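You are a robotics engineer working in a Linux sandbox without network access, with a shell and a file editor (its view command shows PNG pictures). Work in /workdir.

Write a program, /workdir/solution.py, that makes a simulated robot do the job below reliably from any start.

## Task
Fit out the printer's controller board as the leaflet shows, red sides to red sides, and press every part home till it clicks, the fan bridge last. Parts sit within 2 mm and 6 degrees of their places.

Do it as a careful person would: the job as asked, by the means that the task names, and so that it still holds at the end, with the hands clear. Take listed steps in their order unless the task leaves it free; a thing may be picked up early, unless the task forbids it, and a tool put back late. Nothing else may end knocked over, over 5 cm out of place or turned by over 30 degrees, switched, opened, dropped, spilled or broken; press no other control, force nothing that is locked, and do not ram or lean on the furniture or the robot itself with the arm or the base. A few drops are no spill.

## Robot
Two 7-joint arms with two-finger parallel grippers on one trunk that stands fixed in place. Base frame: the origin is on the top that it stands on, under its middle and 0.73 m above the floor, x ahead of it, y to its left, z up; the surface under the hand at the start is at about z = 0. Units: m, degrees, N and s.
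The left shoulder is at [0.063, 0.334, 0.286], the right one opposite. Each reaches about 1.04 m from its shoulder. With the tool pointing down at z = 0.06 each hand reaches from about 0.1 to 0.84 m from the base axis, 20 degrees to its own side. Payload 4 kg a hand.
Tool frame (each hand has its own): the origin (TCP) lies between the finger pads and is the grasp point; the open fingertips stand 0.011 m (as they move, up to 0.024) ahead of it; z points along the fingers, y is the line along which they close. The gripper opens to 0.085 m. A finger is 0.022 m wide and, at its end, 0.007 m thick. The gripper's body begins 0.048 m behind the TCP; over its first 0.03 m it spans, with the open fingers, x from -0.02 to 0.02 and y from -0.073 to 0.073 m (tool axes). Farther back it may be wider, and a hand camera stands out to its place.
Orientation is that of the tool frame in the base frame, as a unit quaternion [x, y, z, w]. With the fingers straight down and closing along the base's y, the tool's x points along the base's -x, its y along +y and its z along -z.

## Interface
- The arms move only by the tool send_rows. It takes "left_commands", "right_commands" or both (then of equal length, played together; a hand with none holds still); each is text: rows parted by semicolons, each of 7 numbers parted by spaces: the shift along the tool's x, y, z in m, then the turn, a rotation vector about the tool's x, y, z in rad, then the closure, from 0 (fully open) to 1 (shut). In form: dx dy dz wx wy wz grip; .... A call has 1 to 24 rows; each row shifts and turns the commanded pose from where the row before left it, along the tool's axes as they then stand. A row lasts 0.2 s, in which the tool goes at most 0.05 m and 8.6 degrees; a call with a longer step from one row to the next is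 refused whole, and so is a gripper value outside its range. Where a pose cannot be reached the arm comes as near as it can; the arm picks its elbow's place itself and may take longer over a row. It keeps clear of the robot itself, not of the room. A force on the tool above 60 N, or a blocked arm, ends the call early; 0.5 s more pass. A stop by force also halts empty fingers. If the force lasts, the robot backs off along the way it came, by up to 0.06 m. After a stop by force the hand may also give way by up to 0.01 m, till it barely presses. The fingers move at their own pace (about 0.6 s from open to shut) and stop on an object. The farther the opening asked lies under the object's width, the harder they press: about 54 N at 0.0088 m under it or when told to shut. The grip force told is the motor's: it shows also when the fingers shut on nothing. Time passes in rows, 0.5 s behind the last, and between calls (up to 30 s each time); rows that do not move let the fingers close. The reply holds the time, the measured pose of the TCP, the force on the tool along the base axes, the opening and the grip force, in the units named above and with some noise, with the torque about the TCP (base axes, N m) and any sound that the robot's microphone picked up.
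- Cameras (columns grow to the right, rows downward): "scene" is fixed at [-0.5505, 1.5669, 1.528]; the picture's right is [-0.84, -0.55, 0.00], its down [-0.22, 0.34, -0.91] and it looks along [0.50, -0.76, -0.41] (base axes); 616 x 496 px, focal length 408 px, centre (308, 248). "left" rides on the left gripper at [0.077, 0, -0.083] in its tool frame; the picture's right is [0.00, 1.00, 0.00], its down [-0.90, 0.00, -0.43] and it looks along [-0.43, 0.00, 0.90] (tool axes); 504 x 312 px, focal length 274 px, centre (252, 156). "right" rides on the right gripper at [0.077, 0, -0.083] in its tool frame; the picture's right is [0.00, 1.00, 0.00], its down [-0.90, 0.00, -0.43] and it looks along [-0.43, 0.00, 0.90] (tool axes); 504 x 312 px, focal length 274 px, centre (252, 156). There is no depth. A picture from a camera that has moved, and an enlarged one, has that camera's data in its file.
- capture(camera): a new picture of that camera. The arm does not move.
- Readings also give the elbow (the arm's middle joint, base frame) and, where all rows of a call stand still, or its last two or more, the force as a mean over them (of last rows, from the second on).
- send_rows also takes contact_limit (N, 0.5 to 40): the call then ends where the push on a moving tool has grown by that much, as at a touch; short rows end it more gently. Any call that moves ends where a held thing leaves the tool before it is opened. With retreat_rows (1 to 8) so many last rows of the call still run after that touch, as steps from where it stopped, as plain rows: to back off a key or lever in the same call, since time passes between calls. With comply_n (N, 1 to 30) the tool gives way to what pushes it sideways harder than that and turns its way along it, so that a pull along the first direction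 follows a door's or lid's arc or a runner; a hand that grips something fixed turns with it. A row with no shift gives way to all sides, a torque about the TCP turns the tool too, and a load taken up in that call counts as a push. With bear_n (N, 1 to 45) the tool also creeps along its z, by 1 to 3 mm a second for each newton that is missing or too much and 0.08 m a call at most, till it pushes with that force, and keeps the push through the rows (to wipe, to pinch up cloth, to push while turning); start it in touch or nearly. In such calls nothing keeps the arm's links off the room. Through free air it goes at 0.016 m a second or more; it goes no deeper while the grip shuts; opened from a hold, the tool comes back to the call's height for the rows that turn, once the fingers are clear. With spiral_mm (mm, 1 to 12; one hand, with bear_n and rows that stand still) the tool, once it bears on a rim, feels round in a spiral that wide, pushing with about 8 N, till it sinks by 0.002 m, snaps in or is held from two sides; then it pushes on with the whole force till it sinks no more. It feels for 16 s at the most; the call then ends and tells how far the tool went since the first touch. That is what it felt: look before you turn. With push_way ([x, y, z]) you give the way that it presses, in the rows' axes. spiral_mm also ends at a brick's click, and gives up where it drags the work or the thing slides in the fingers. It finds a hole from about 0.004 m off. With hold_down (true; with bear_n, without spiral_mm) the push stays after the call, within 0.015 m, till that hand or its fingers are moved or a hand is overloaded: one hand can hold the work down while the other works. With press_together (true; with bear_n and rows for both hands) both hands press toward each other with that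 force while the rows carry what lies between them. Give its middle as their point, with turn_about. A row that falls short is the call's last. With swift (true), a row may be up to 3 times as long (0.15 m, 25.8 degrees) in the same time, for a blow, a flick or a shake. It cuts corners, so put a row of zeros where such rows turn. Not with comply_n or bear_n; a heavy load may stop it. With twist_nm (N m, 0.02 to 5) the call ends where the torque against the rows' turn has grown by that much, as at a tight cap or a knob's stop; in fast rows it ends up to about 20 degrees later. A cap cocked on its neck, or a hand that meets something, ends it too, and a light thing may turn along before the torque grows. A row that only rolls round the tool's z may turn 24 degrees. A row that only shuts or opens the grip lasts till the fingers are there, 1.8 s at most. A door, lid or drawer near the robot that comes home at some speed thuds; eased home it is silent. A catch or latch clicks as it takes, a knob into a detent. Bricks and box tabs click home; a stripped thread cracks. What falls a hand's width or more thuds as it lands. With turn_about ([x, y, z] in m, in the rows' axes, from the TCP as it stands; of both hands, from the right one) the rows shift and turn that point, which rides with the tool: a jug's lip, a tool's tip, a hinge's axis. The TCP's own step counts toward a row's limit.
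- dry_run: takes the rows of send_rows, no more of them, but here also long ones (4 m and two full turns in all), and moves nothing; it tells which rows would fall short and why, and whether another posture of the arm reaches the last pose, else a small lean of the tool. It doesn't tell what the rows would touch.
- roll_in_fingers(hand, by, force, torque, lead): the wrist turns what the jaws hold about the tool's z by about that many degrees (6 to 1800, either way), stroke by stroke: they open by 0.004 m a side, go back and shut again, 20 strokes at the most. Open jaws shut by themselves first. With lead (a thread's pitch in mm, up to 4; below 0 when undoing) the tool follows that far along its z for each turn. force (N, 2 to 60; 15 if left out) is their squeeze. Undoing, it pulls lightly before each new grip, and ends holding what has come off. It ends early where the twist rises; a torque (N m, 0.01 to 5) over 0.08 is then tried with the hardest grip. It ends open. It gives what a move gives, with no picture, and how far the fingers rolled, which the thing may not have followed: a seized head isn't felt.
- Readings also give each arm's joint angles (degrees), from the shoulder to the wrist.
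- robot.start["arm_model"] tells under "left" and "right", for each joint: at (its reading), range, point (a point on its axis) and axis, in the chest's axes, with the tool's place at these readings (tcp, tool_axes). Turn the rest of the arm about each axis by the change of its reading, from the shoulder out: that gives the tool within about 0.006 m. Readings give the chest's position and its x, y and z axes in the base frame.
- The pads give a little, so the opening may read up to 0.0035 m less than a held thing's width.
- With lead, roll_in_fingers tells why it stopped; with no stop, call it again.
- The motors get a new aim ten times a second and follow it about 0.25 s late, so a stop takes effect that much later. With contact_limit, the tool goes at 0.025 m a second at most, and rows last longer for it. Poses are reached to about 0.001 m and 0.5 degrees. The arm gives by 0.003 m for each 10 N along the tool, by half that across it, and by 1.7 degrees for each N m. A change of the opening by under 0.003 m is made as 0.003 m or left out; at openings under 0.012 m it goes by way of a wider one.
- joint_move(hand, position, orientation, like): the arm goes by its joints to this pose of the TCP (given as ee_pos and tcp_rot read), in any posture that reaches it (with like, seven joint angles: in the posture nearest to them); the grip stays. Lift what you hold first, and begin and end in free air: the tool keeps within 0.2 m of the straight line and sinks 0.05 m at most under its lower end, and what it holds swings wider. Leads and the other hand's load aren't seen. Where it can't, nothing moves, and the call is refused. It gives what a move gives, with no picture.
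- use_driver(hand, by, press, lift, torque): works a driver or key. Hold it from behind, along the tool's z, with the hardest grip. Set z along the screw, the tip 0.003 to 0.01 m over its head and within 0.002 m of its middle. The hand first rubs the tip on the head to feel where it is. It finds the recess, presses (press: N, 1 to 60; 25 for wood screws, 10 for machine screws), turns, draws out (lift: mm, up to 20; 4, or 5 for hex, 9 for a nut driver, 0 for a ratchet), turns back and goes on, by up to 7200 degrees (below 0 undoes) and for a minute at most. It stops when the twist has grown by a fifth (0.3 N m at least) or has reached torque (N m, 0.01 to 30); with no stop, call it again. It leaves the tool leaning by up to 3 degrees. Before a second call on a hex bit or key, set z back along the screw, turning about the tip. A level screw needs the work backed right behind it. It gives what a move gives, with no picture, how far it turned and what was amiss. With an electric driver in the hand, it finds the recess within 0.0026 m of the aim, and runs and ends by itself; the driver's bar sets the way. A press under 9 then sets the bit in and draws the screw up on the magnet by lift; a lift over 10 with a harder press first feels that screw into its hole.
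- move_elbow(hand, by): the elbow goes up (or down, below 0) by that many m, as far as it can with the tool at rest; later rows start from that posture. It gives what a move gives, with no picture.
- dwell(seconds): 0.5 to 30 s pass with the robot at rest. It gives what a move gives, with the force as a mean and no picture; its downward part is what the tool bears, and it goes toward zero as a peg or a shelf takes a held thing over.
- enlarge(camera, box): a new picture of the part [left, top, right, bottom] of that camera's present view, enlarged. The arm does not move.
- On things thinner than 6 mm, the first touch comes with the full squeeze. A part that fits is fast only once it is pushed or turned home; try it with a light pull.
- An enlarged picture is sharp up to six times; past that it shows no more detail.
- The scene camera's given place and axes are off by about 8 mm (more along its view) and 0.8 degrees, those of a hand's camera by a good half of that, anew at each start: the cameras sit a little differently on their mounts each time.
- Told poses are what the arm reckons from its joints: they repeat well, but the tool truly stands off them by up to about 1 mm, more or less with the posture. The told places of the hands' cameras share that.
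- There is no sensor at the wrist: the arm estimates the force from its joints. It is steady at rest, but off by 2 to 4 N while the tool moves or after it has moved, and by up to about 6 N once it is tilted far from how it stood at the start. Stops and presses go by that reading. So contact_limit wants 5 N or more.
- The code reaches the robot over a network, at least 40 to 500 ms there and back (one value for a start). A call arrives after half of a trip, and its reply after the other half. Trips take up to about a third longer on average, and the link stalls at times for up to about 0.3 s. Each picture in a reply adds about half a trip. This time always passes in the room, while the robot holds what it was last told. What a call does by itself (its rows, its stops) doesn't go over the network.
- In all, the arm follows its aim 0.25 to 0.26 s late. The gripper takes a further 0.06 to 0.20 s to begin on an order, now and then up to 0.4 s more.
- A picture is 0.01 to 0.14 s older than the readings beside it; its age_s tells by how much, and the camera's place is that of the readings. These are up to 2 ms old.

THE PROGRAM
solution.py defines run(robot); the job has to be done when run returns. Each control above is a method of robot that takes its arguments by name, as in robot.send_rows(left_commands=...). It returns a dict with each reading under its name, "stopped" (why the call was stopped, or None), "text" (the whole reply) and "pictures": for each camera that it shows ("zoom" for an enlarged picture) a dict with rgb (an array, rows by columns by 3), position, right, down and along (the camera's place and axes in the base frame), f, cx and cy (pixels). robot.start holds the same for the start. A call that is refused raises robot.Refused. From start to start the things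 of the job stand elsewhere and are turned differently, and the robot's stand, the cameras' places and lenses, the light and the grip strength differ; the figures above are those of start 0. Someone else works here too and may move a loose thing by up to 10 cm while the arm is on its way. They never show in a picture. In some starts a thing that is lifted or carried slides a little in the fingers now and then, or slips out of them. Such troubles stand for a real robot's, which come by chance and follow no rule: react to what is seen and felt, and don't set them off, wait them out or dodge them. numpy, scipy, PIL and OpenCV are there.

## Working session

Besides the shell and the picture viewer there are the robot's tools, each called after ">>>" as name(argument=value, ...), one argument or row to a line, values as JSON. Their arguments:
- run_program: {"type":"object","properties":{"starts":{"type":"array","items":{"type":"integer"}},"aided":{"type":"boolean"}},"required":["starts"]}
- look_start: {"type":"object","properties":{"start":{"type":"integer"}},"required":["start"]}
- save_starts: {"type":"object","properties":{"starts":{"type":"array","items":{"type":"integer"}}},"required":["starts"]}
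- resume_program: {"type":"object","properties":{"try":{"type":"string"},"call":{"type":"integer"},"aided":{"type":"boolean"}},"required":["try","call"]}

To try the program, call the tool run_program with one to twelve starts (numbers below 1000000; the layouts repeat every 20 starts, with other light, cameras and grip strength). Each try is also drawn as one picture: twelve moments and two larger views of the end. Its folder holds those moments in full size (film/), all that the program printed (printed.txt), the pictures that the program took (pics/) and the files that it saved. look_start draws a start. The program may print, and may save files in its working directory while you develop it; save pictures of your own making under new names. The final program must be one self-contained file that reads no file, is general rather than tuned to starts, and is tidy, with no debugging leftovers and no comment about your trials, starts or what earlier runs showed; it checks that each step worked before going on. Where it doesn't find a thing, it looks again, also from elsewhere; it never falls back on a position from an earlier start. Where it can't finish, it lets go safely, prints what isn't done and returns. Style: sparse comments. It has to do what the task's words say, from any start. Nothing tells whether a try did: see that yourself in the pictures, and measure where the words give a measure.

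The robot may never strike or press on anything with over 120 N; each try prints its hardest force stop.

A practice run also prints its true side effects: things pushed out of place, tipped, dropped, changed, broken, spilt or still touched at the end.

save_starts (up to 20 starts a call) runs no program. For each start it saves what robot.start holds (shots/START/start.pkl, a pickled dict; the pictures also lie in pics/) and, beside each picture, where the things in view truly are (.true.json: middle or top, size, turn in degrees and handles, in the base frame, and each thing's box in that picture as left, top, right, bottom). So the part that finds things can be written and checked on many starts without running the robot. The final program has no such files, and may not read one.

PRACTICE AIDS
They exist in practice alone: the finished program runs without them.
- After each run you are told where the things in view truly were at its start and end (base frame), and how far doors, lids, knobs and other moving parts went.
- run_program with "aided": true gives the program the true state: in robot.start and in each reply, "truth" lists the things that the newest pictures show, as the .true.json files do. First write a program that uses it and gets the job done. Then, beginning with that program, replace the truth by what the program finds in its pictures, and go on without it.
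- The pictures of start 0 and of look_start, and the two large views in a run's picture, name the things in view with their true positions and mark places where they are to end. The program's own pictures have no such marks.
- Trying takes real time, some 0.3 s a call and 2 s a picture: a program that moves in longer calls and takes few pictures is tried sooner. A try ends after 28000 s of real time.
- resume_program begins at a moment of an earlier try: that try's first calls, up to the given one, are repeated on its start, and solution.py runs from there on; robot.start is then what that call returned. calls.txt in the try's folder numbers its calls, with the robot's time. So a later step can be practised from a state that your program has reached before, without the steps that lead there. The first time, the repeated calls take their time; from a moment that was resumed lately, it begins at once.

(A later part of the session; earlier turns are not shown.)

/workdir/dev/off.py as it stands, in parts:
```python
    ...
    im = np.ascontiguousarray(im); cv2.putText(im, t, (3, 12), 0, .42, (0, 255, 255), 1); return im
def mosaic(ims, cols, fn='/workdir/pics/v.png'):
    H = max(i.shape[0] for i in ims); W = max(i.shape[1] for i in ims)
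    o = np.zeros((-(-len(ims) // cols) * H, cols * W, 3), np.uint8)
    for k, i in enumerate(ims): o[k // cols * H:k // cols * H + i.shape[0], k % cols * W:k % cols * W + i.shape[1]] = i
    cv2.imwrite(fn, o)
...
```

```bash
        azimuths = np.degrees(np.arctan2(eye[1], eye[0])) + np.array([70, 90, 115, 140, 220, 245, 270, 290])
        watching = any(self.face(watcher, hover[:3, 3], azimuths, lean, (0.24, 0.32, 0.42), self.board) is not None for lean in (55, 45))
        for _ in range(4):
            self.move(hand, hover @ grasp.local, 0.005, exact=True, contact_limit=6)
            views = [self.picture(h, hover[:3, 3] + 0.003 * UP, 0.03 + 1.7 * part.shape.radius) for h in [hand] + [watcher] * watching]
            self.measure(hand, [self.register(view) for view in views], wander=0.2)
            debug("hover error", untwist(inv(hover) @ part.pose) * np.repeat([1000, 57.3], 3))
            if gap(part.pose, hover) < 0.3 * MM and angle(part.pose, hover) < 1.0:
                break
        self.move(hand, hover @ grasp.local, exact=True)
        clicks = self.clicks
        self.line(hand, seat @ grasp.local, 0.001, contact_limit=6)
        debug("touch", untwist(inv(seat) @ part.pose) * np.repeat([1000, 57.3], 3), self.reply[hand + "_wrist_force"], self.clicks - clicks)
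        way = (-UP @ self.tool(hand)[:3, :3]).tolist()
        for force in (12, 22, 33, 45):
            self.send(hand, self.still(hand, 8), bear_n=force, push_way=way)
            debug("press", force, untwist(inv(seat) @ part.pose) * np.repeat([1000, 57.3], 3), self.reply[hand + "_wrist_force"], self.clicks - clicks)
            if self.clicks > clicks:
                break
        self.held[hand] = None
        self.set_opening(hand, grasp.width + 6 * MM)
        self.move(hand, backed(self.tool(hand), 0.035), 0.008)
        views = [self.picture(h, seat[:3, 3] + 0.012 * UP, 0.03 + 1.7 * part.shape.radius) for h in [hand] + [watcher] * watching]
        part.pose = seat
        T, support = fit_edges(part.shape, seat, [self.register(view) for view in views], REACHES, (1, 1, 3, 3, 3, 3), nearby(self.standing(part), part.middle, 0.1), 0.2)
        debug_fit("seated", part, T, support, views)
        part.loose = False
        self.move(hand, backed(self.tool(hand), 0.04))

    def fit(self, name, place, rim):
        seats = self.seat_poses(name, place)
        parts = [t for t in self.things if t.loose and t.name == name]
        part = min(parts, key=lambda p: (self.plan(p, p.pose, seats) or [99])[0])
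        self.inspect(part)
        plan = self.plan(part, part.pose, seats)
        if not plan:
            raise Trouble("no plan")
        cost, hand, grasp, seat = plan
        debug("plan", name, part.middle, round(cost, 1), hand, grasp.width, grasp.opening, lean(part.pose @ grasp.local), seat is None)
        self.park(OTHER[hand])
        self.pick(hand, part, grasp, 3 * MM if seat is None else 9 * MM)
        if seat is None:
            seat, hand = self.hand_over(hand, seats), OTHER[hand]
        self.insert(hand, seat, self.board.pose[2, 3] + rim * MM)


def run(robot):
    job = Job(robot)
    job.set_up()
    for seat in SEATS:
        try:
            job.fit(*seat)
        except Trouble as trouble:
            print("TROUBLE", trouble)
            if any(job.held.values()):
                return
E
cat > dbg.py <<'E'

import pickle as _pickle, time as _time
np.set_printoptions(precision=3, suppress=True, linewidth=200)
_S = {"n": 0, "calls": 0, "t": 0.0}


def debug(*a):
    print(f"[{_S['calls']} {_S['t']:.0f}s]", *[round(float(x), 4) if isinstance(x, (float, np.floating)) else x for x in a])


def debug_reply(arms, control, arguments):
    _S["calls"] += 1
    _S["t"] = arms.reply["time_s"]
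    if control in ("enlarge", "capture"):
        return
    lines = [l for l in arms.reply["text"].splitlines() if not l.startswith(("left_", "right_", "time_s", "chest", "truth", "sound: none"))]
    if lines and lines != _S.get("lines"):
        debug("  reply", control, {k: v for k, v in arguments.items() if k in ("hand", "contact_limit", "bear_n", "spiral_mm")}, " | ".join(lines)[:400])
    _S["lines"] = lines


def _draw(v, shape, T, im=None):
    im = np.ascontiguousarray(v.rgb[:, :, ::-1]) if im is None else im
    if hasattr(shape, "points"):
        for u in v.project(apply(T, shape.points[shape.outline(apply(inv(T), v.pose[:3, 3]))])):
            if 0 <= u[0] < im.shape[1] - 1 and 0 <= u[1] < im.shape[0] - 1:
                im[int(round(u[1])), int(round(u[0]))] = (255, 255, 0)
    return im


def debug_fit(what, part, T, support, views):
    _S["n"] += 1
    if T is None:
        return debug(what, part.name, "no views")
    debug(f"#{_S['n']}", what, part.name, round(float(support), 2), "change", untwist(inv(part.pose) @ T) * np.repeat([1000, 57.3], 3))
    im = np.hstack([_draw(v, part.shape, T) for v in views])
    cv2.putText(im, f"{_S['n']} {what} {support:.2f}", (3, 14), 0, .5, (0, 255, 255), 1)
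    cv2.imwrite(f"f{_S['n']:03d}_{what}.jpg", im)
    _pickle.dump((part.name, part.pose, T, [(v.hand, cv2.imencode(".png", v.rgb)[1], v.f, v.centre, v.pose, [(s.lo[0, 1] * 2, P) for s, P in v.fingers], v.gain) for v in views]), open(f"f{_S['n']:03d}.pkl", "wb"))


def debug_survey(job, views):
    _S["n"] += 1
    debug(f"#{_S['n']}", "survey", [(t.name, (t.middle * 1000).round().astype(int).tolist(), round(180 - lean(t.pose))) for t in job.things if t.loose or t.name in ("holder", "leaflet")])
    ims = []
    for v in views[:4]:
        im = None
        for t in job.things:
            im = _draw(v, t.shape, t.pose, im)
        ims.append(im)
    ims += [0 * ims[0]] * (4 - len(ims))
    cv2.imwrite(f"f{_S['n']:03d}_survey.jpg", np.vstack([np.hstack(ims[:2]), np.hstack(ims[2:])]))
    _pickle.dump([(t.name, t.pose, t.loose, HOLDERS.index(t.shape) if t.name == "holder" else t.shape is MAST) for t in job.things], open(f"things{_S['n']:03d}.pkl", "wb"))
E
cat > build.sh <<'E'
#!/bin/bash
# build.sh [final] [extra files]
cd /workdir/dev
if [ "$1" = final ]; then python3 strip.py > ../solution.py; else cat [a-z]_*.py dbg.py "$@" > ../solution.py; fi
python3 -m py_compile ../solution.py && rm -rf ../__pycache__
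E
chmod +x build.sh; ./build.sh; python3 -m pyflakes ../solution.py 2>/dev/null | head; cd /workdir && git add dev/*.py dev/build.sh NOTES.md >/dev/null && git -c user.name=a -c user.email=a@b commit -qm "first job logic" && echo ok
```

```text
bash: git: command not found
```

>>> run_program(
  starts=[0,4],
)

```text
start 0: the program ran to its end; ended at 248 s after 138 calls; force stops 0; side effects: ctl driver2 is still touched; picture: runs/010_start0/film.png
truly, at the start (base frame, m): blue motor driver middle [0.276, 0.426, 0.012], turned -137.0 degrees; blue motor driver middle [0.319, 0.285, 0.007], turned -169.0 degrees; red fuse middle [0.329, 0.118, 0.01], turned 119.0 degrees; grey relay middle [0.308, 0.061, 0.008], turned -91.0 degrees; memory stick middle [0.344, 0.379, 0.028], turned -92.0 degrees; fan bridge middle [0.384, 0.122, 0.022], turned -88.0 degrees; controller leaflet middle [0.529, 0.175, 0.133], turned -90.0 degrees; driver holder middle [0.289, 0.38, 0.008], turned -92.0 degrees; fuse holder middle [0.285, -0.015, 0.008], turned -90.0 degrees
truly, at the end (base frame, m): blue motor driver middle [0.276, 0.426, 0.012], turned -137.0 degrees; blue motor driver middle [0.319, 0.285, 0.007], turned -169.0 degrees; blue motor driver middle [0.067, 0.213, 0.082], turned -88.0 degrees; blue fuse middle [0.177, 0.174, 0.002], turned -72.0 degrees; memory stick middle [0.344, 0.379, 0.028], turned -92.0 degrees; fan bridge middle [0.384, 0.122, 0.022], turned -88.0 degrees; driver holder middle [0.289, 0.38, 0.008], turned -92.0 degrees; fuse holder middle [0.285, -0.015, 0.008], turned -90.0 degrees
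ue 2.76 3.49 4
[112 176s]    [('blue driver', 0.73, 109), ('blue fuse', 0.31, 50)]
[112 176s] spot [0.328 0.287 0.005] blue 2.74 3.55 4
[112 176s]    [('blue driver', 0.73, 111), ('blue fuse', 0.39, 43)]
[112 176s] spot [0.328 0.121 0.005] red 2.41 3.1 4
[112 176s]    [('red fuse', 0.78, 60)]
[112 176s] spot [0.272 0.421 0.013] blue 2.4 2.71 3
[112 176s]    [('blue driver', 0.7, 88), ('blue fuse', 0.41, 75)]
[112 176s] spot [0.302 0.071 0.013] red 2.36 2.8 4
[112 176s]    [('relay', 0.8, 197)]
[112 176s] spot [0.174 0.171 0.013] blue 1.94 2.28 4
[112 176s]    [('blue fuse', 0.86, 88)]
[112 176s] spot [0.08  0.423 0.013] gold 1.74 2.44 3
[112 176s]    [('gold driver', 0.57, 114), ('stick', 0.43, 43)]
[112 176s] #1 survey [('leaflet', [552, 175, 107], 20), ('holder', [285, -15, 8], 0), ('holder', [289, 379, 8], 0), ('bridge', [384, 122, 21], 0), ('plug', [125, 74, 7], 89), ('relay', [308, 60, 9], 90), ('stick', [344, 379, 27], 0), ('blue fuse', [177, 173, 2], 87), ('blue driver', [319, 284, 8], 104), ('blue driver', [67, 215, 7], 104), ('blue driver', [276, 426, 13], 100), ('red fuse', [329, 118, 10], 180), ('gold driver', [72, 421, 7], 104)]
[114 195s]   reply send_rows {} left joints allow a turn about the tool's z of: [300.0, -110.0]
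[118 202s]   reply send_rows {} left joints allow a turn about the tool's z of: [360.0, -110.0]
[121 217s] #2 inspect blue driver 0.85 change [ 0.022  0.122  0.018 -0.092 -0.497  0.018]
[121 217s] plan blue driver [0.067 0.215 0.007] 6.2 right 0.0203 0.0293 1.8278 True
[123 225s]   reply send_rows {} right joints allow a turn about the tool's z of: [310.0, -40.0]
[126 234s]   reply send_rows {} right joints allow a turn about the tool's z of: [130.0, -30.0]
[127 234s] #3 pick blue driver 0.76 change [ 0.1    0.004 -0.004  0.083 -0.12   0.038]
[129 236s]   reply send_rows {} right joints allow a turn about the tool's z of: [130.0, -40.0]
[130 238s]   reply send_rows {} right joints allow a turn about the tool's z of: [130.0, -30.0]
[131 239s]   reply send_rows {} right joints allow a turn about the tool's z of: [130.0, -40.0]
[133 243s] grip right 0.0203 0.0205 15.8
[134 245s]   reply send_rows {} right joints allow a turn about the tool's z of: [130.0, -30.0]
[136 247s] #4 held blue driver 0.81 change [0.333 0.035 1.164 0.659 0.244 0.244]
[136 247s] meeting 88 12 [0.302 0.011 0.108]
[136 247s] refused it found no way there; nothing moved
[136 247s] refused it found no way there; nothing moved
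TROUBLE no way for the right arm

start 4: the program ran to its end; ended at 335 s after 172 calls; force stops 0; side effects: ctl driver1 is still touched; picture: runs/010_start4/film.png
truly, at the start (base frame, m): blue motor driver middle [0.316, 0.38, 0.007], turned 137.0 degrees; red fuse middle [0.288, -0.012, 0.009], turned 0.0 degrees; blue fuse middle [0.317, -0.017, 0.002], turned 19.0 degrees; memory stick middle [0.341, 0.243, 0.028], turned -99.0 degrees; fan bridge middle [0.367, 0.06, 0.022], turned -93.0 degrees; controller leaflet middle [0.518, 0.078, 0.133], turned -90.0 degrees; fuse holder middle [0.285, -0.115, 0.008], turned -90.0 degrees; driver holder middle [0.286, 0.251, 0.008], turned -99.0 degrees; gearbox leaflet middle [0.731, 0.095, 0.133], turned 90.0 degrees
truly, at the end (base frame, m): blue motor driver middle [0.445, 0.392, 0.181], turned 95.0 degrees; blue motor driver middle [0.316, 0.38, 0.007], turned 137.0 degrees; fan bridge middle [0.367, 0.06, 0.022], turned -93.0 degrees; feed knob middle [0.28, -0.505, 0.087], turned -90.0 degrees; extruder cover middle [0.28, -0.505, 0.072], turned -90.0 degrees; black thumb nut middle [0.28, -0.466, 0.083], turned -90.0 degrees; extruder leaflet middle [0.528, -0.505, 0.133], turned -90.0 degrees; red scrap tray middle [0.3, -0.695, 0.012], turned -90.0 degrees; controller leaflet middle [0.518, 0.078, 0.133], turned -90.0 degrees; gearbox leaflet middle [0.731, 0.095, 0.133], turned 90.0 degrees
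er', [148, 391, 7], 105), ('blue driver', [72, 259, 7], 103), ('red fuse', [288, -12, 10], 151)]
[124 249s]   reply send_rows {} right joints allow a turn about the tool's z of: [360.0, -30.0]
[128 255s]   reply send_rows {} right joints allow a turn about the tool's z of: [340.0, -110.0]
[131 261s] #2 inspect blue driver 0.82 change [-1.034  0.35   0.445  0.064 -0.237 -0.13 ]
[131 261s] plan blue driver [0.024 0.144 0.008] 5.0 right 0.0203 0.0293 13.3972 True
[132 264s]   reply send_rows {} right joints allow a turn about the tool's z of: [60.0, -150.0]
[134 269s]   reply send_rows {} right joints allow a turn about the tool's z of: [170.0, -220.0]
[135 269s] #3 pick blue driver 0.86 change [ 0.069  0.143  0.245 -0.04  -0.101  0.022]
[136 271s]   reply send_rows {} right joints allow a turn about the tool's z of: [160.0, -220.0]
[140 277s]   reply send_rows {'contact_limit': 8} right joints allow a turn about the tool's z of: [140.0, -220.0]
[141 279s] grip right 0.0203 0.0205 18.4
[142 281s]   reply send_rows {} right joints allow a turn about the tool's z of: [150.0, -220.0]
[143 283s]   reply send_rows {} right joints allow a turn about the tool's z of: [210.0, -220.0]
[144 283s] #4 held blue driver 0.84 change [ 0.09   0.065  0.284 -0.159  0.238 -0.425]
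[144 283s] meeting 39 12 [0.344 0.187 0.107]
[146 295s]   reply send_rows {} left joints allow a turn about the tool's z of: [110.0, -310.0]
[148 307s]   reply send_rows {} left joints allow a turn about the tool's z of: [360.0, -120.0]
[150 307s] #5 held blue driver 0.84 change [ 0.093  0.183 -0.35  -0.032  0.02  -0.046]
[156 317s] grip left 0.0139 0.014 37.5
[157 319s]   reply send_rows {} right joints allow a turn about the tool's z of: [230.0, -240.0]
[158 321s]   reply send_rows {} right joints allow a turn about the tool's z of: [230.0, -210.0]
[159 322s]   reply send_rows {} right joints allow a turn about the tool's z of: [140.0, -210.0]
[161 322s] #6 held blue driver 0.82 change [ 0.752  0.021  0.187 -1.075 -0.026  0.111]
[163 330s] refused it found no way there; nothing moved
[163 330s] refused it found no way there; nothing moved
[163 330s] refused it found no way there; nothing moved
[164 334s] refused it found no way there; nothing moved
[164 334s] refused it found no way there; nothing moved
[164 334s] refused it found no way there; nothing moved
[164 334s] refused it found no way there; nothing moved
[164 334s] refused it found no way there; nothing moved
TROUBLE no way for the left arm
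```

```bash
cd /workdir/runs && tail -12 010_start0/calls.txt | cut -c1-420; tail -16 010_start4/calls.txt | cut -c1-420; cat > /workdir/dev/show.py <<'E'
import sys,glob,cv2,numpy as np
d=glob.glob(f'/workdir/runs/{sys.argv[1]}')[0]; fs=[]
for a in sys.argv[2:]:
    if '-' in a and a[0].isdigit():
        lo,hi=map(int,a.split('-')); fs+=[f for n in range(lo,hi+1) for f in glob.glob(f'{d}/f{n:03d}_*.jpg')]
    elif a.isdigit(): fs+=glob.glob(f'{d}/f{int(a):03d}_*.jpg')
    else: fs+=sorted(glob.glob(f'{d}/f*_{a}.jpg'))
ims=[cv2.imread(f) for f in fs]
if len(ims)==1: cv2.imwrite('/workdir/pics/v.png',ims[0]); sys.exit()
t=[im[:,i:i+504] for im in ims if im.shape[0]==312 for i in range(0,im.shape[1],504)]
t=[x[:,62:442] for x in t]
k=0
for f,im in zip(fs,ims):
    if im.shape[0]==312:
        t[k]=np.ascontiguousarray(t[k]); cv2.putText(t[k],f.split('/')[-1][1:-4],(3,305),0,.5,(0,255,255),1); k+=im.shape[1]//504
C=min(5,len(t)); t+=[0*t[0]]*(-len(t)%C)
cv2.imwrite('/workdir/pics/v.png',np.vstack([np.hstack(t[i:i+C]) for i in range(0,len(t),C)]))
E
python3 /workdir/dev/show.py 010_start4 2-6
```

```text
125 232.4 s joint_move
126 233.8 s send_rows
127 233.9 s enlarge
128 235.2 s send_rows
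129 236.4 s send_rows
130 237.6 s send_rows
131 238.8 s send_rows
132 241.6 s send_rows
133 243.1 s send_rows
134 244.9 s send_rows
135 246.7 s send_rows
136 246.8 s enlarge
149 307.4 s enlarge
150 307.7 s enlarge
151 309.4 s send_rows
152 310.7 s send_rows
153 312.1 s send_rows
154 313.4 s send_rows
155 315.5 s send_rows
156 317.2 s send_rows
157 318.7 s send_rows
158 320.6 s send_rows
159 322.3 s send_rows
160 322.5 s enlarge
161 322.9 s enlarge
162 326.7 s joint_move
163 330.2 s joint_move
164 333.7 s joint_move
```

View /workdir/pics/v.png

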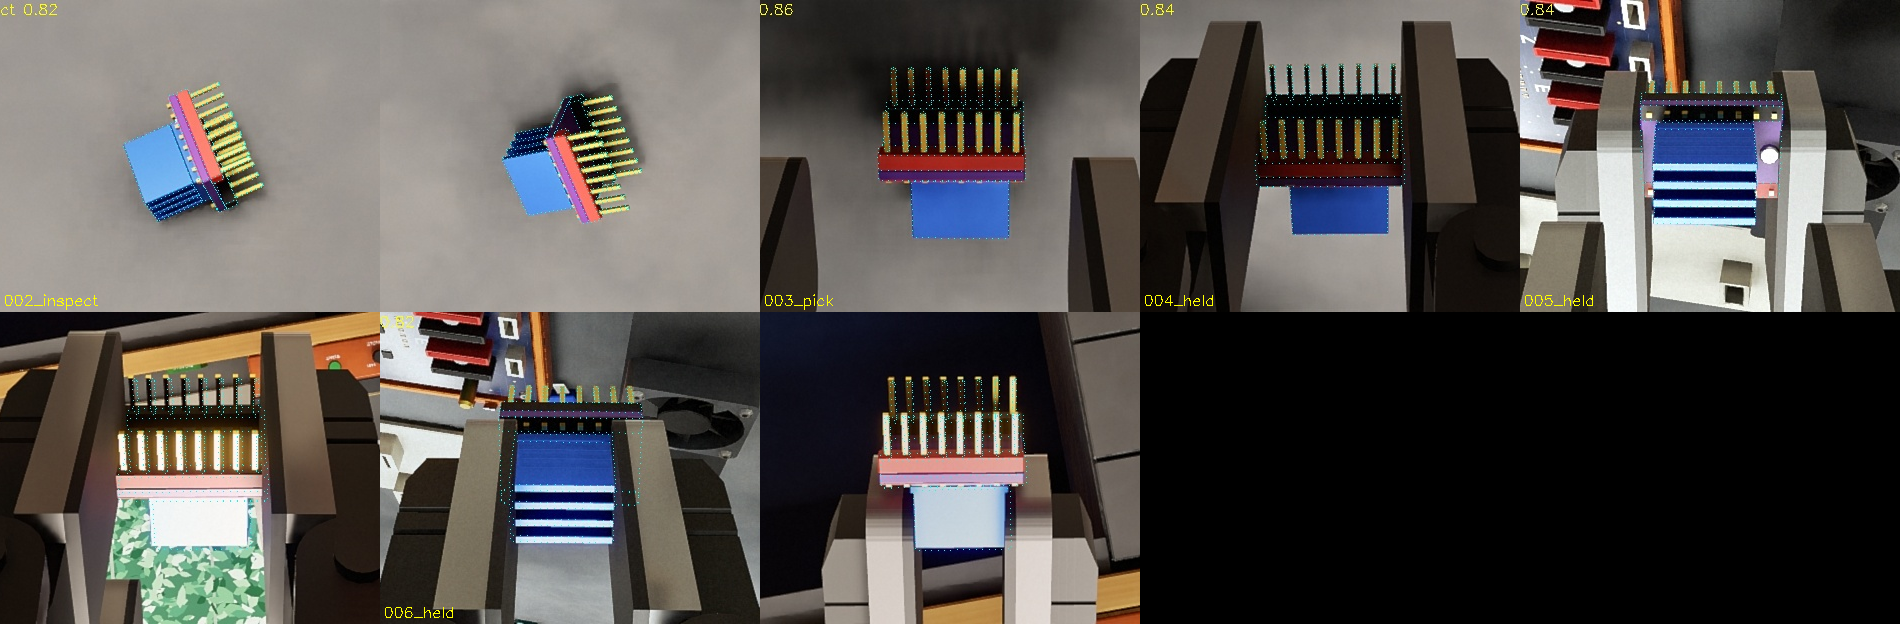

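```bash
cd /workdir && wc -l dev/*.py && cat dev/build.sh && cat dev/a_geom.py dev/b_model.py dev/c_arm.py
```

```text
    57 dev/a_geom.py
    86 dev/b_model.py
   111 dev/c_arm.py
    24 dev/colstat.py
    84 dev/d_things.py
    53 dev/dbg.py
   102 dev/e_edges.py
   119 dev/f_colour.py
    23 dev/fitbig.py
    43 dev/fitboard.py
    57 dev/fitparts.py
   216 dev/g_find.py
    24 dev/gt.py
   194 dev/h_motion.py
   122 dev/i_grasp.py
   184 dev/j_look.py
   210 dev/k_job.py
    14 dev/mos.py
    93 dev/off.py
     6 dev/pk.py
    17 dev/show.py
    41 dev/testfind.py
    79 dev/tmp_collect.py
  1959 total
#!/bin/bash
# build.sh [final] [extra files]
cd /workdir/dev
if [ "$1" = final ]; then python3 strip.py > ../solution.py; else cat [a-z]_*.py dbg.py "$@" > ../solution.py; fi
python3 -m py_compile ../solution.py && rm -rf ../__pycache__
import functools
import itertools

import cv2
import numpy as np
from scipy.spatial import ConvexHull
from scipy.spatial.transform import Rotation

MM = 0.001
UP = np.array([0.0, 0.0, 1.0])


# ---------------------------------------------------------------- poses (4 x 4 matrices)

def pose(p=(0, 0, 0), R=np.eye(3)):
    T = np.eye(4)
    T[:3, :3], T[:3, 3] = R, p
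    return T


def turn(axis, degrees):
    return Rotation.from_rotvec(np.radians(degrees) * unit(axis)).as_matrix()


def twist(v):
    return pose(v[:3], Rotation.from_rotvec(v[3:]).as_matrix())


def untwist(T):
    return np.r_[T[:3, 3], Rotation.from_matrix(T[:3, :3]).as_rotvec()]


def inv(T):
    return pose(-T[:3, :3].T @ T[:3, 3], T[:3, :3].T)


def apply(T, points):
    return np.asarray(points) @ T[:3, :3].T + T[:3, 3]


def shifted(T, d):
    return pose(T[:3, 3] + d, T[:3, :3])


def unit(v):
    v = np.asarray(v, float)
    return v / np.maximum(np.linalg.norm(v, axis=-1, keepdims=True), 1e-12)


def angle(A, B):
    return np.degrees(np.arccos(np.clip((np.trace(A[:3, :3].T @ B[:3, :3]) - 1) / 2, -1, 1)))


def gap(A, B):
    return np.linalg.norm(A[:3, 3] - B[:3, 3])


# ---------------------------------------------------------------- shapes made of boxes

CORNERS = np.array(list(itertools.product((-1, 1), repeat=3)), float)

COLOURS = ("red", "orange", "gold", "green", "blue", "purple", "white", "grey", "black", "metal", "pin", "navy", "any")
DIRECTIONS = np.array([turn(UP, 137.508 * i) @ [np.sqrt(1 - z * z), 0, z] for i, z in enumerate(np.linspace(-0.995, 0.995, 200))])


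class Shape:
    """Boxes in mm as (colour, x0, x1, y0, y1, z0, z1, chamfer); rings (x, y, z, radius, *normal) are drawn on faces."""

    def __init__(self, boxes, spacing=1.0, blank=(), rings=()):
        self.colours = [b[0] for b in boxes]
        table = np.array([b[1:] for b in boxes], float) * MM
        self.lo, self.hi, self.chamfer = table[:, 0:6:2], table[:, 1:6:2], table[:, 6]
        self.corners = ((self.lo + self.hi)[:, None] / 2 + (self.hi - self.lo)[:, None] / 2 * CORNERS).reshape(-1, 3)
        self.middle = (self.lo.min(0) + self.hi.max(0)) / 2
        self.radius = np.linalg.norm(self.corners - self.middle, axis=1).max()
        samples = [s for i in range(len(boxes)) if self.colours[i] not in ("any", *blank) for s in self.edges(i, spacing * MM)]
        samples += [self.ring(np.array(r[:3]) * MM, r[3] * MM, np.array(r[4:]), spacing * MM) for r in rings]
        self.looks = {}
        if samples:
            self.points, self.tangents, self.first, self.second, self.owner, self.sharp = map(np.concatenate, zip(*samples))

    def edges(self, i, spacing):
        lo, hi, c, axes = self.lo[i], self.hi[i], self.chamfer[i], np.eye(3)
        for k, sa, sb in itertools.product(range(3), (-1, 1), (-1, 1)):
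            a, b = (k + 1) % 3, (k + 2) % 3
            length = hi[k] - lo[k] - 2 * c
            n = int(length / spacing + 0.3)
            if n < 1:
                continue
            X = np.empty((n, 3))
            X[:, k] = lo[k] + c + (np.arange(n) + 0.5) / n * length
            X[:, a], X[:, b] = (hi if sa > 0 else lo)[a], (hi if sb > 0 else lo)[b]
            na, nb = sa * axes[a], sb * axes[b]
            lines = [(X - c * nb, na, unit(na + nb)), (X - c * na, nb, unit(na + nb))] if c else [(X, na, nb)]
            for P, n1, n2 in lines:
                yield (P, *(np.tile(v, (n, 1)) for v in (axes[k], n1, n2)), np.full(n, i), np.full(n, c == 0))

    def ring(self, centre, radius, normal, spacing):
        a = np.arange(0, 2 * np.pi, spacing / radius)[:, None]
        out, normals = np.cos(a) * np.roll(normal, 1) + np.sin(a) * np.roll(normal, 2), np.tile(normal, (len(a), 1))
        return centre + radius * out, np.cross(normal, out), normals, normals, np.zeros(len(a), int), np.ones(len(a), bool)

    def cast(self, origin, rays):
        """Ray parameter at which each ray enters each box, inf for a miss."""
        step = 1 / np.where(np.abs(rays) < 1e-9, 1e-9, rays).astype(np.float32)
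        lo, hi = (self.lo - origin).astype(np.float32), (self.hi - origin).astype(np.float32)
        near, far = np.float32(0), np.float32(np.inf)
        for k in range(3):
            a, b = lo[:, k, None] * step[:, k], hi[:, k, None] * step[:, k]
            near, far = np.maximum(near, np.minimum(a, b)), np.minimum(far, np.maximum(a, b))
        return np.where(near < far, near, np.inf)

    def outline(self, eye):
        """Indices of the edge samples that can be seen from a point."""
        rays = self.points - eye
        front1, front2 = (rays * self.first).sum(1) < 0, (rays * self.second).sum(1) < 0
        index = np.flatnonzero((front1 != front2) | (front1 & self.sharp))
        hits = self.cast(eye, rays[index])
        hits[self.owner[index], np.arange(len(index))] = np.inf
        return index[hits.min(0) > 1 - 0.15 * MM / np.linalg.norm(rays[index], axis=1)]

    def look(self, k, count):
        """Surface points seen from the k-th direction, their colours, and the area (mm2) that each stands for."""
        if (k, count) not in self.looks:
            d = DIRECTIONS[k]
            u = unit(np.cross(d, (0.3, 0.5, 0.8)))
            axes = np.array([u, np.cross(d, u)])
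            flat = (self.corners - self.middle) @ axes.T
            grid = np.arange(4 * count)[:, None] * [0.754878, 0.569840] % 1 * np.ptp(flat, axis=0) + flat.min(0)
            eye, rays = self.middle + d, grid @ axes - d
            hits = self.cast(eye, rays)
            colours = np.array([COLOURS.index(c) for c in self.colours])[hits.argmin(0)]
            seen = np.flatnonzero(np.isfinite(hits.min(0)) & (colours != COLOURS.index("any")))
            some = np.resize(seen, count)
            area = np.prod(np.ptp(flat, axis=0) / MM) * len(seen) / len(grid) / count
            self.looks[k, count] = eye + np.minimum(hits.min(0)[some, None], 2) * rays[some], colours[some], area
        return self.looks[k, count]

    def distance(self, points):
        d = np.maximum(self.lo[:, None] - points, points - self.hi[:, None])
        return (np.linalg.norm(np.maximum(d, 0), axis=2) + np.minimum(d.max(2), 0)).min(0)


# ---------------------------------------------------------------- arm and gripper geometry

HANDS = ("left", "right")
OTHER = {"left": "right", "right": "left"}
SIDE = {"left": 1.0, "right": -1.0}
JOINT_SIGN = {"left": np.array([-1.0, 1, 1, 1, 1, 1, 1]), "right": np.array([1.0, 1, -1, 1, -1, 1, -1])}
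LINKS = np.array([[0, 5.4, 128.3], [0, 6.4, 210.4], [0, -6.4, 210.4], [0, -6.4, 208.4], [0, -0.2, 106], [0, 0, 167.4], [0, 0, 142.1]]) * MM
JOINT_MAX = np.radians([175, 126, 175, 145, 175, 117, 175])
JOINT_MIN = np.radians([-175, -126, -175, 2, -175, -117, -175])
JOINT_COST = np.array([1, 1, 0.8, 1, 0.4, 0.4, 0.25])
UPPER_ARM, FOREARM, HAND_LENGTH = 0.4208, 0.3144, 0.3095
FULL_OPENING = 0.0851
DOWN = np.diag([-1.0, 1.0, -1.0])
CAMERA = pose((0.077, 0, -0.083), turn((0, 1, 0), -25.55) @ turn(UP, 90))


def axis_turns(a, k):
    i, j = (k + 1) % 3, (k + 2) % 3
    R = np.zeros(a.shape + (3, 3))
    R[..., i, i] = R[..., j, j] = np.cos(a)
    R[..., j, i], R[..., i, j], R[..., k, k] = np.sin(a), -np.sin(a), 1
    return R


def forward(hand, q):
    """Joint places (the last one is the TCP) and tool axes for rows of joint angles."""
    q = np.atleast_2d(q) * JOINT_SIGN[hand]
    places, R = [np.tile([0.06, 0.33 * SIDE[hand], 0.1575], (len(q), 1))], np.eye(3)
    for i in range(7):
        R = R @ axis_turns(q[:, i], 1 if i % 2 else 2)
        places.append(places[-1] + R @ (LINKS[i] * [1, SIDE[hand], 1]))
    return np.stack(places, 1), R * [-1, -1, 1]


SWIVEL, SHOULDER_FLIP, WRIST_FLIP = np.array(list(itertools.product(np.radians([0, -15, 15, -30, 30, -50, 50, -70, 70]), (1, -1), (1, -1)))).T


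def postures(hand, T):
    """Joint angles for a fixed set of elbow swivels and branches, with each one's room to the joint ends."""
    R, aim = T[:3, :3], np.tile(T[:3, 3], (len(SWIVEL), 1))
    for _ in range(3):
        reach = aim - HAND_LENGTH * R[:, 2] - [0.06, 0.33 * SIDE[hand], 0.2858]
        length = np.clip(np.linalg.norm(reach, axis=1), 0.15, 0.733)[:, None]
        u = unit(reach)
        v = unit(UP - u[:, 2:] * u)
        ahead = (length ** 2 + UPPER_ARM ** 2 - FOREARM ** 2) / (2 * length)
        elbow = ahead * u + np.sqrt(UPPER_ARM ** 2 - ahead ** 2) * (np.cos(SWIVEL)[:, None] * v + np.sin(SWIVEL)[:, None] * np.cross(u, v))
        q1, q2 = np.arctan2(SHOULDER_FLIP * elbow[:, 1], SHOULDER_FLIP * elbow[:, 0]), SHOULDER_FLIP * np.arccos(elbow[:, 2] / UPPER_ARM)
        M = axis_turns(q1, 2) @ axis_turns(q2, 1)
        fore = unit(np.einsum("nji,nj->ni", M, length * u - elbow))
        q3, q4 = np.arctan2(fore[:, 1], fore[:, 0]), np.arccos(fore[:, 2])
        W = (M @ axis_turns(q3, 2) @ axis_turns(q4, 1)).transpose(0, 2, 1) @ (R * [-1, -1, 1])
        s = WRIST_FLIP
        q = np.stack([q1, q2, q3, q4, np.arctan2(s * W[:, 1, 2], s * W[:, 0, 2]), s * np.arccos(np.clip(W[:, 2, 2], -1, 1)),
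                      np.arctan2(s * W[:, 2, 1], -s * W[:, 2, 0])], 1) * JOINT_SIGN[hand]
        miss = T[:3, 3] - forward(hand, q)[0][:, -1]
        aim = aim + miss
    room = np.minimum(q - JOINT_MIN, JOINT_MAX - q)
    room[:, 3] = np.minimum(2 * (JOINT_MAX[3] - q[:, 3]), q[:, 3] - np.radians(12))
    room[:, 5] = np.minimum(room[:, 5], np.abs(q[:, 5]))
    return q, np.where(np.linalg.norm(miss, axis=1) < 0.003, np.degrees(room.min(1)), -1)


def tip_reach(opening):
    """How far the fingertips stand ahead of the TCP."""
    return np.sqrt(0.0571 ** 2 - (opening / 2 - 0.0049) ** 2) - 0.0325


def hand_balls(opening):
    """Balls (x, y, z, radius) that cover the gripper behind its pads, its camera and the wrist."""
    w, tip = opening / 2, tip_reach(opening)
    knuckle = 0.052 + 0.2 * w
    half = [(0, w + 0.014, tip - 0.036, 0.014), (0, (w + 0.016 + knuckle) / 2, tip / 2 - 0.055, 0.016), (0, knuckle, -0.066, 0.015),
            (0, 0.025, -0.07, 0.028), (0.055, 0.025, -0.165, 0.024)]
    middle = [(0, 0, -0.105, 0.04), (0, 0, -0.14, 0.044), (0.08, 0, -0.098, 0.025), (0.05, 0, -0.11, 0.02)]
    return np.array(half + [(x, -y, z, r) for x, y, z, r in half] + middle)


def finger_shape(opening):
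    w, tip = opening / 2 / MM, tip_reach(opening) / MM
    half = [(-11, 11, w, w + 7, tip - 37.5, tip), (-7, 7, w + 7, w + 14, tip - 50, tip - 7), (-19, 19, w + 2, w + 30, -55, tip - 38)]
    boxes = [("any", *b, 0) for b in half] + [("any", x0, x1, -y1, -y0, z0, z1, 0) for x0, x1, y0, y1, z0, z1 in half]
    return Shape(boxes + [("any", -22, 22, -70, 70, -140, -48, 0)])


def chain(a, b, count, radius):
    t = np.linspace(0, 1, count)[:, None]
    P = np.asarray(a, float)[..., None, :] * (1 - t) + np.asarray(b, float)[..., None, :] * t
    return np.concatenate([P, np.full(P.shape[:-1] + (1,), radius)], -1)


def arm_balls(hand, q, extra):
    """Balls of upper arm (first 7), forearm (next 6), wrist (next 3) and of what rides on the tool, for rows of joint angles."""
    P, R = forward(hand, q)
    held = np.concatenate([P[:, -1:] + extra[:, :3] @ R.transpose(0, 2, 1), np.broadcast_to(extra[:, 3:], (len(P), len(extra), 1))], 2)
    return np.concatenate([chain(P[:, 1], P[:, 3], 7, 0.052), chain(P[:, 3], P[:, 5], 6, 0.048), chain(P[:, 5], P[:, 6], 4, 0.044)[:, 1:], held], 1)


TRUNK = np.r_[chain((0, 0, 0.01), (0, 0, 0.06), 3, 0.046), chain((0.06, 0, 0.105), (-0.07, 0, 0.105), 7, 0.029),
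              chain((0, 0, 0.14), (-0.15, 0, 0.77), 24, 0.024), [(-0.11, 0, 0.83, 0.08)]]
COLUMNS = np.concatenate([chain((0.06, y, 0.01), (0.06, y, 0.29), 9, 0.051) for y in (0.33, -0.33)])


def ball_gap(a, b):
    return (np.linalg.norm(a[..., :, None, :3] - b[..., None, :, :3], axis=-1) - a[..., :, None, 3] - b[..., None, :, 3]).min((-1, -2))


def view_pose(target, distance, azimuth=0.0, lean=0.0, roll=0.0):
    """Tool pose whose camera looks at a point from above, leaning toward an azimuth."""
    tilt = turn(turn(UP, azimuth) @ [0, 1, 0], lean)
    return pose(np.asarray(target) + distance * tilt[:, 2], tilt @ turn(UP, roll) @ np.array([[0.0, 1, 0], [1, 0, 0], [0, 0, -1]])) @ inv(CAMERA)
```

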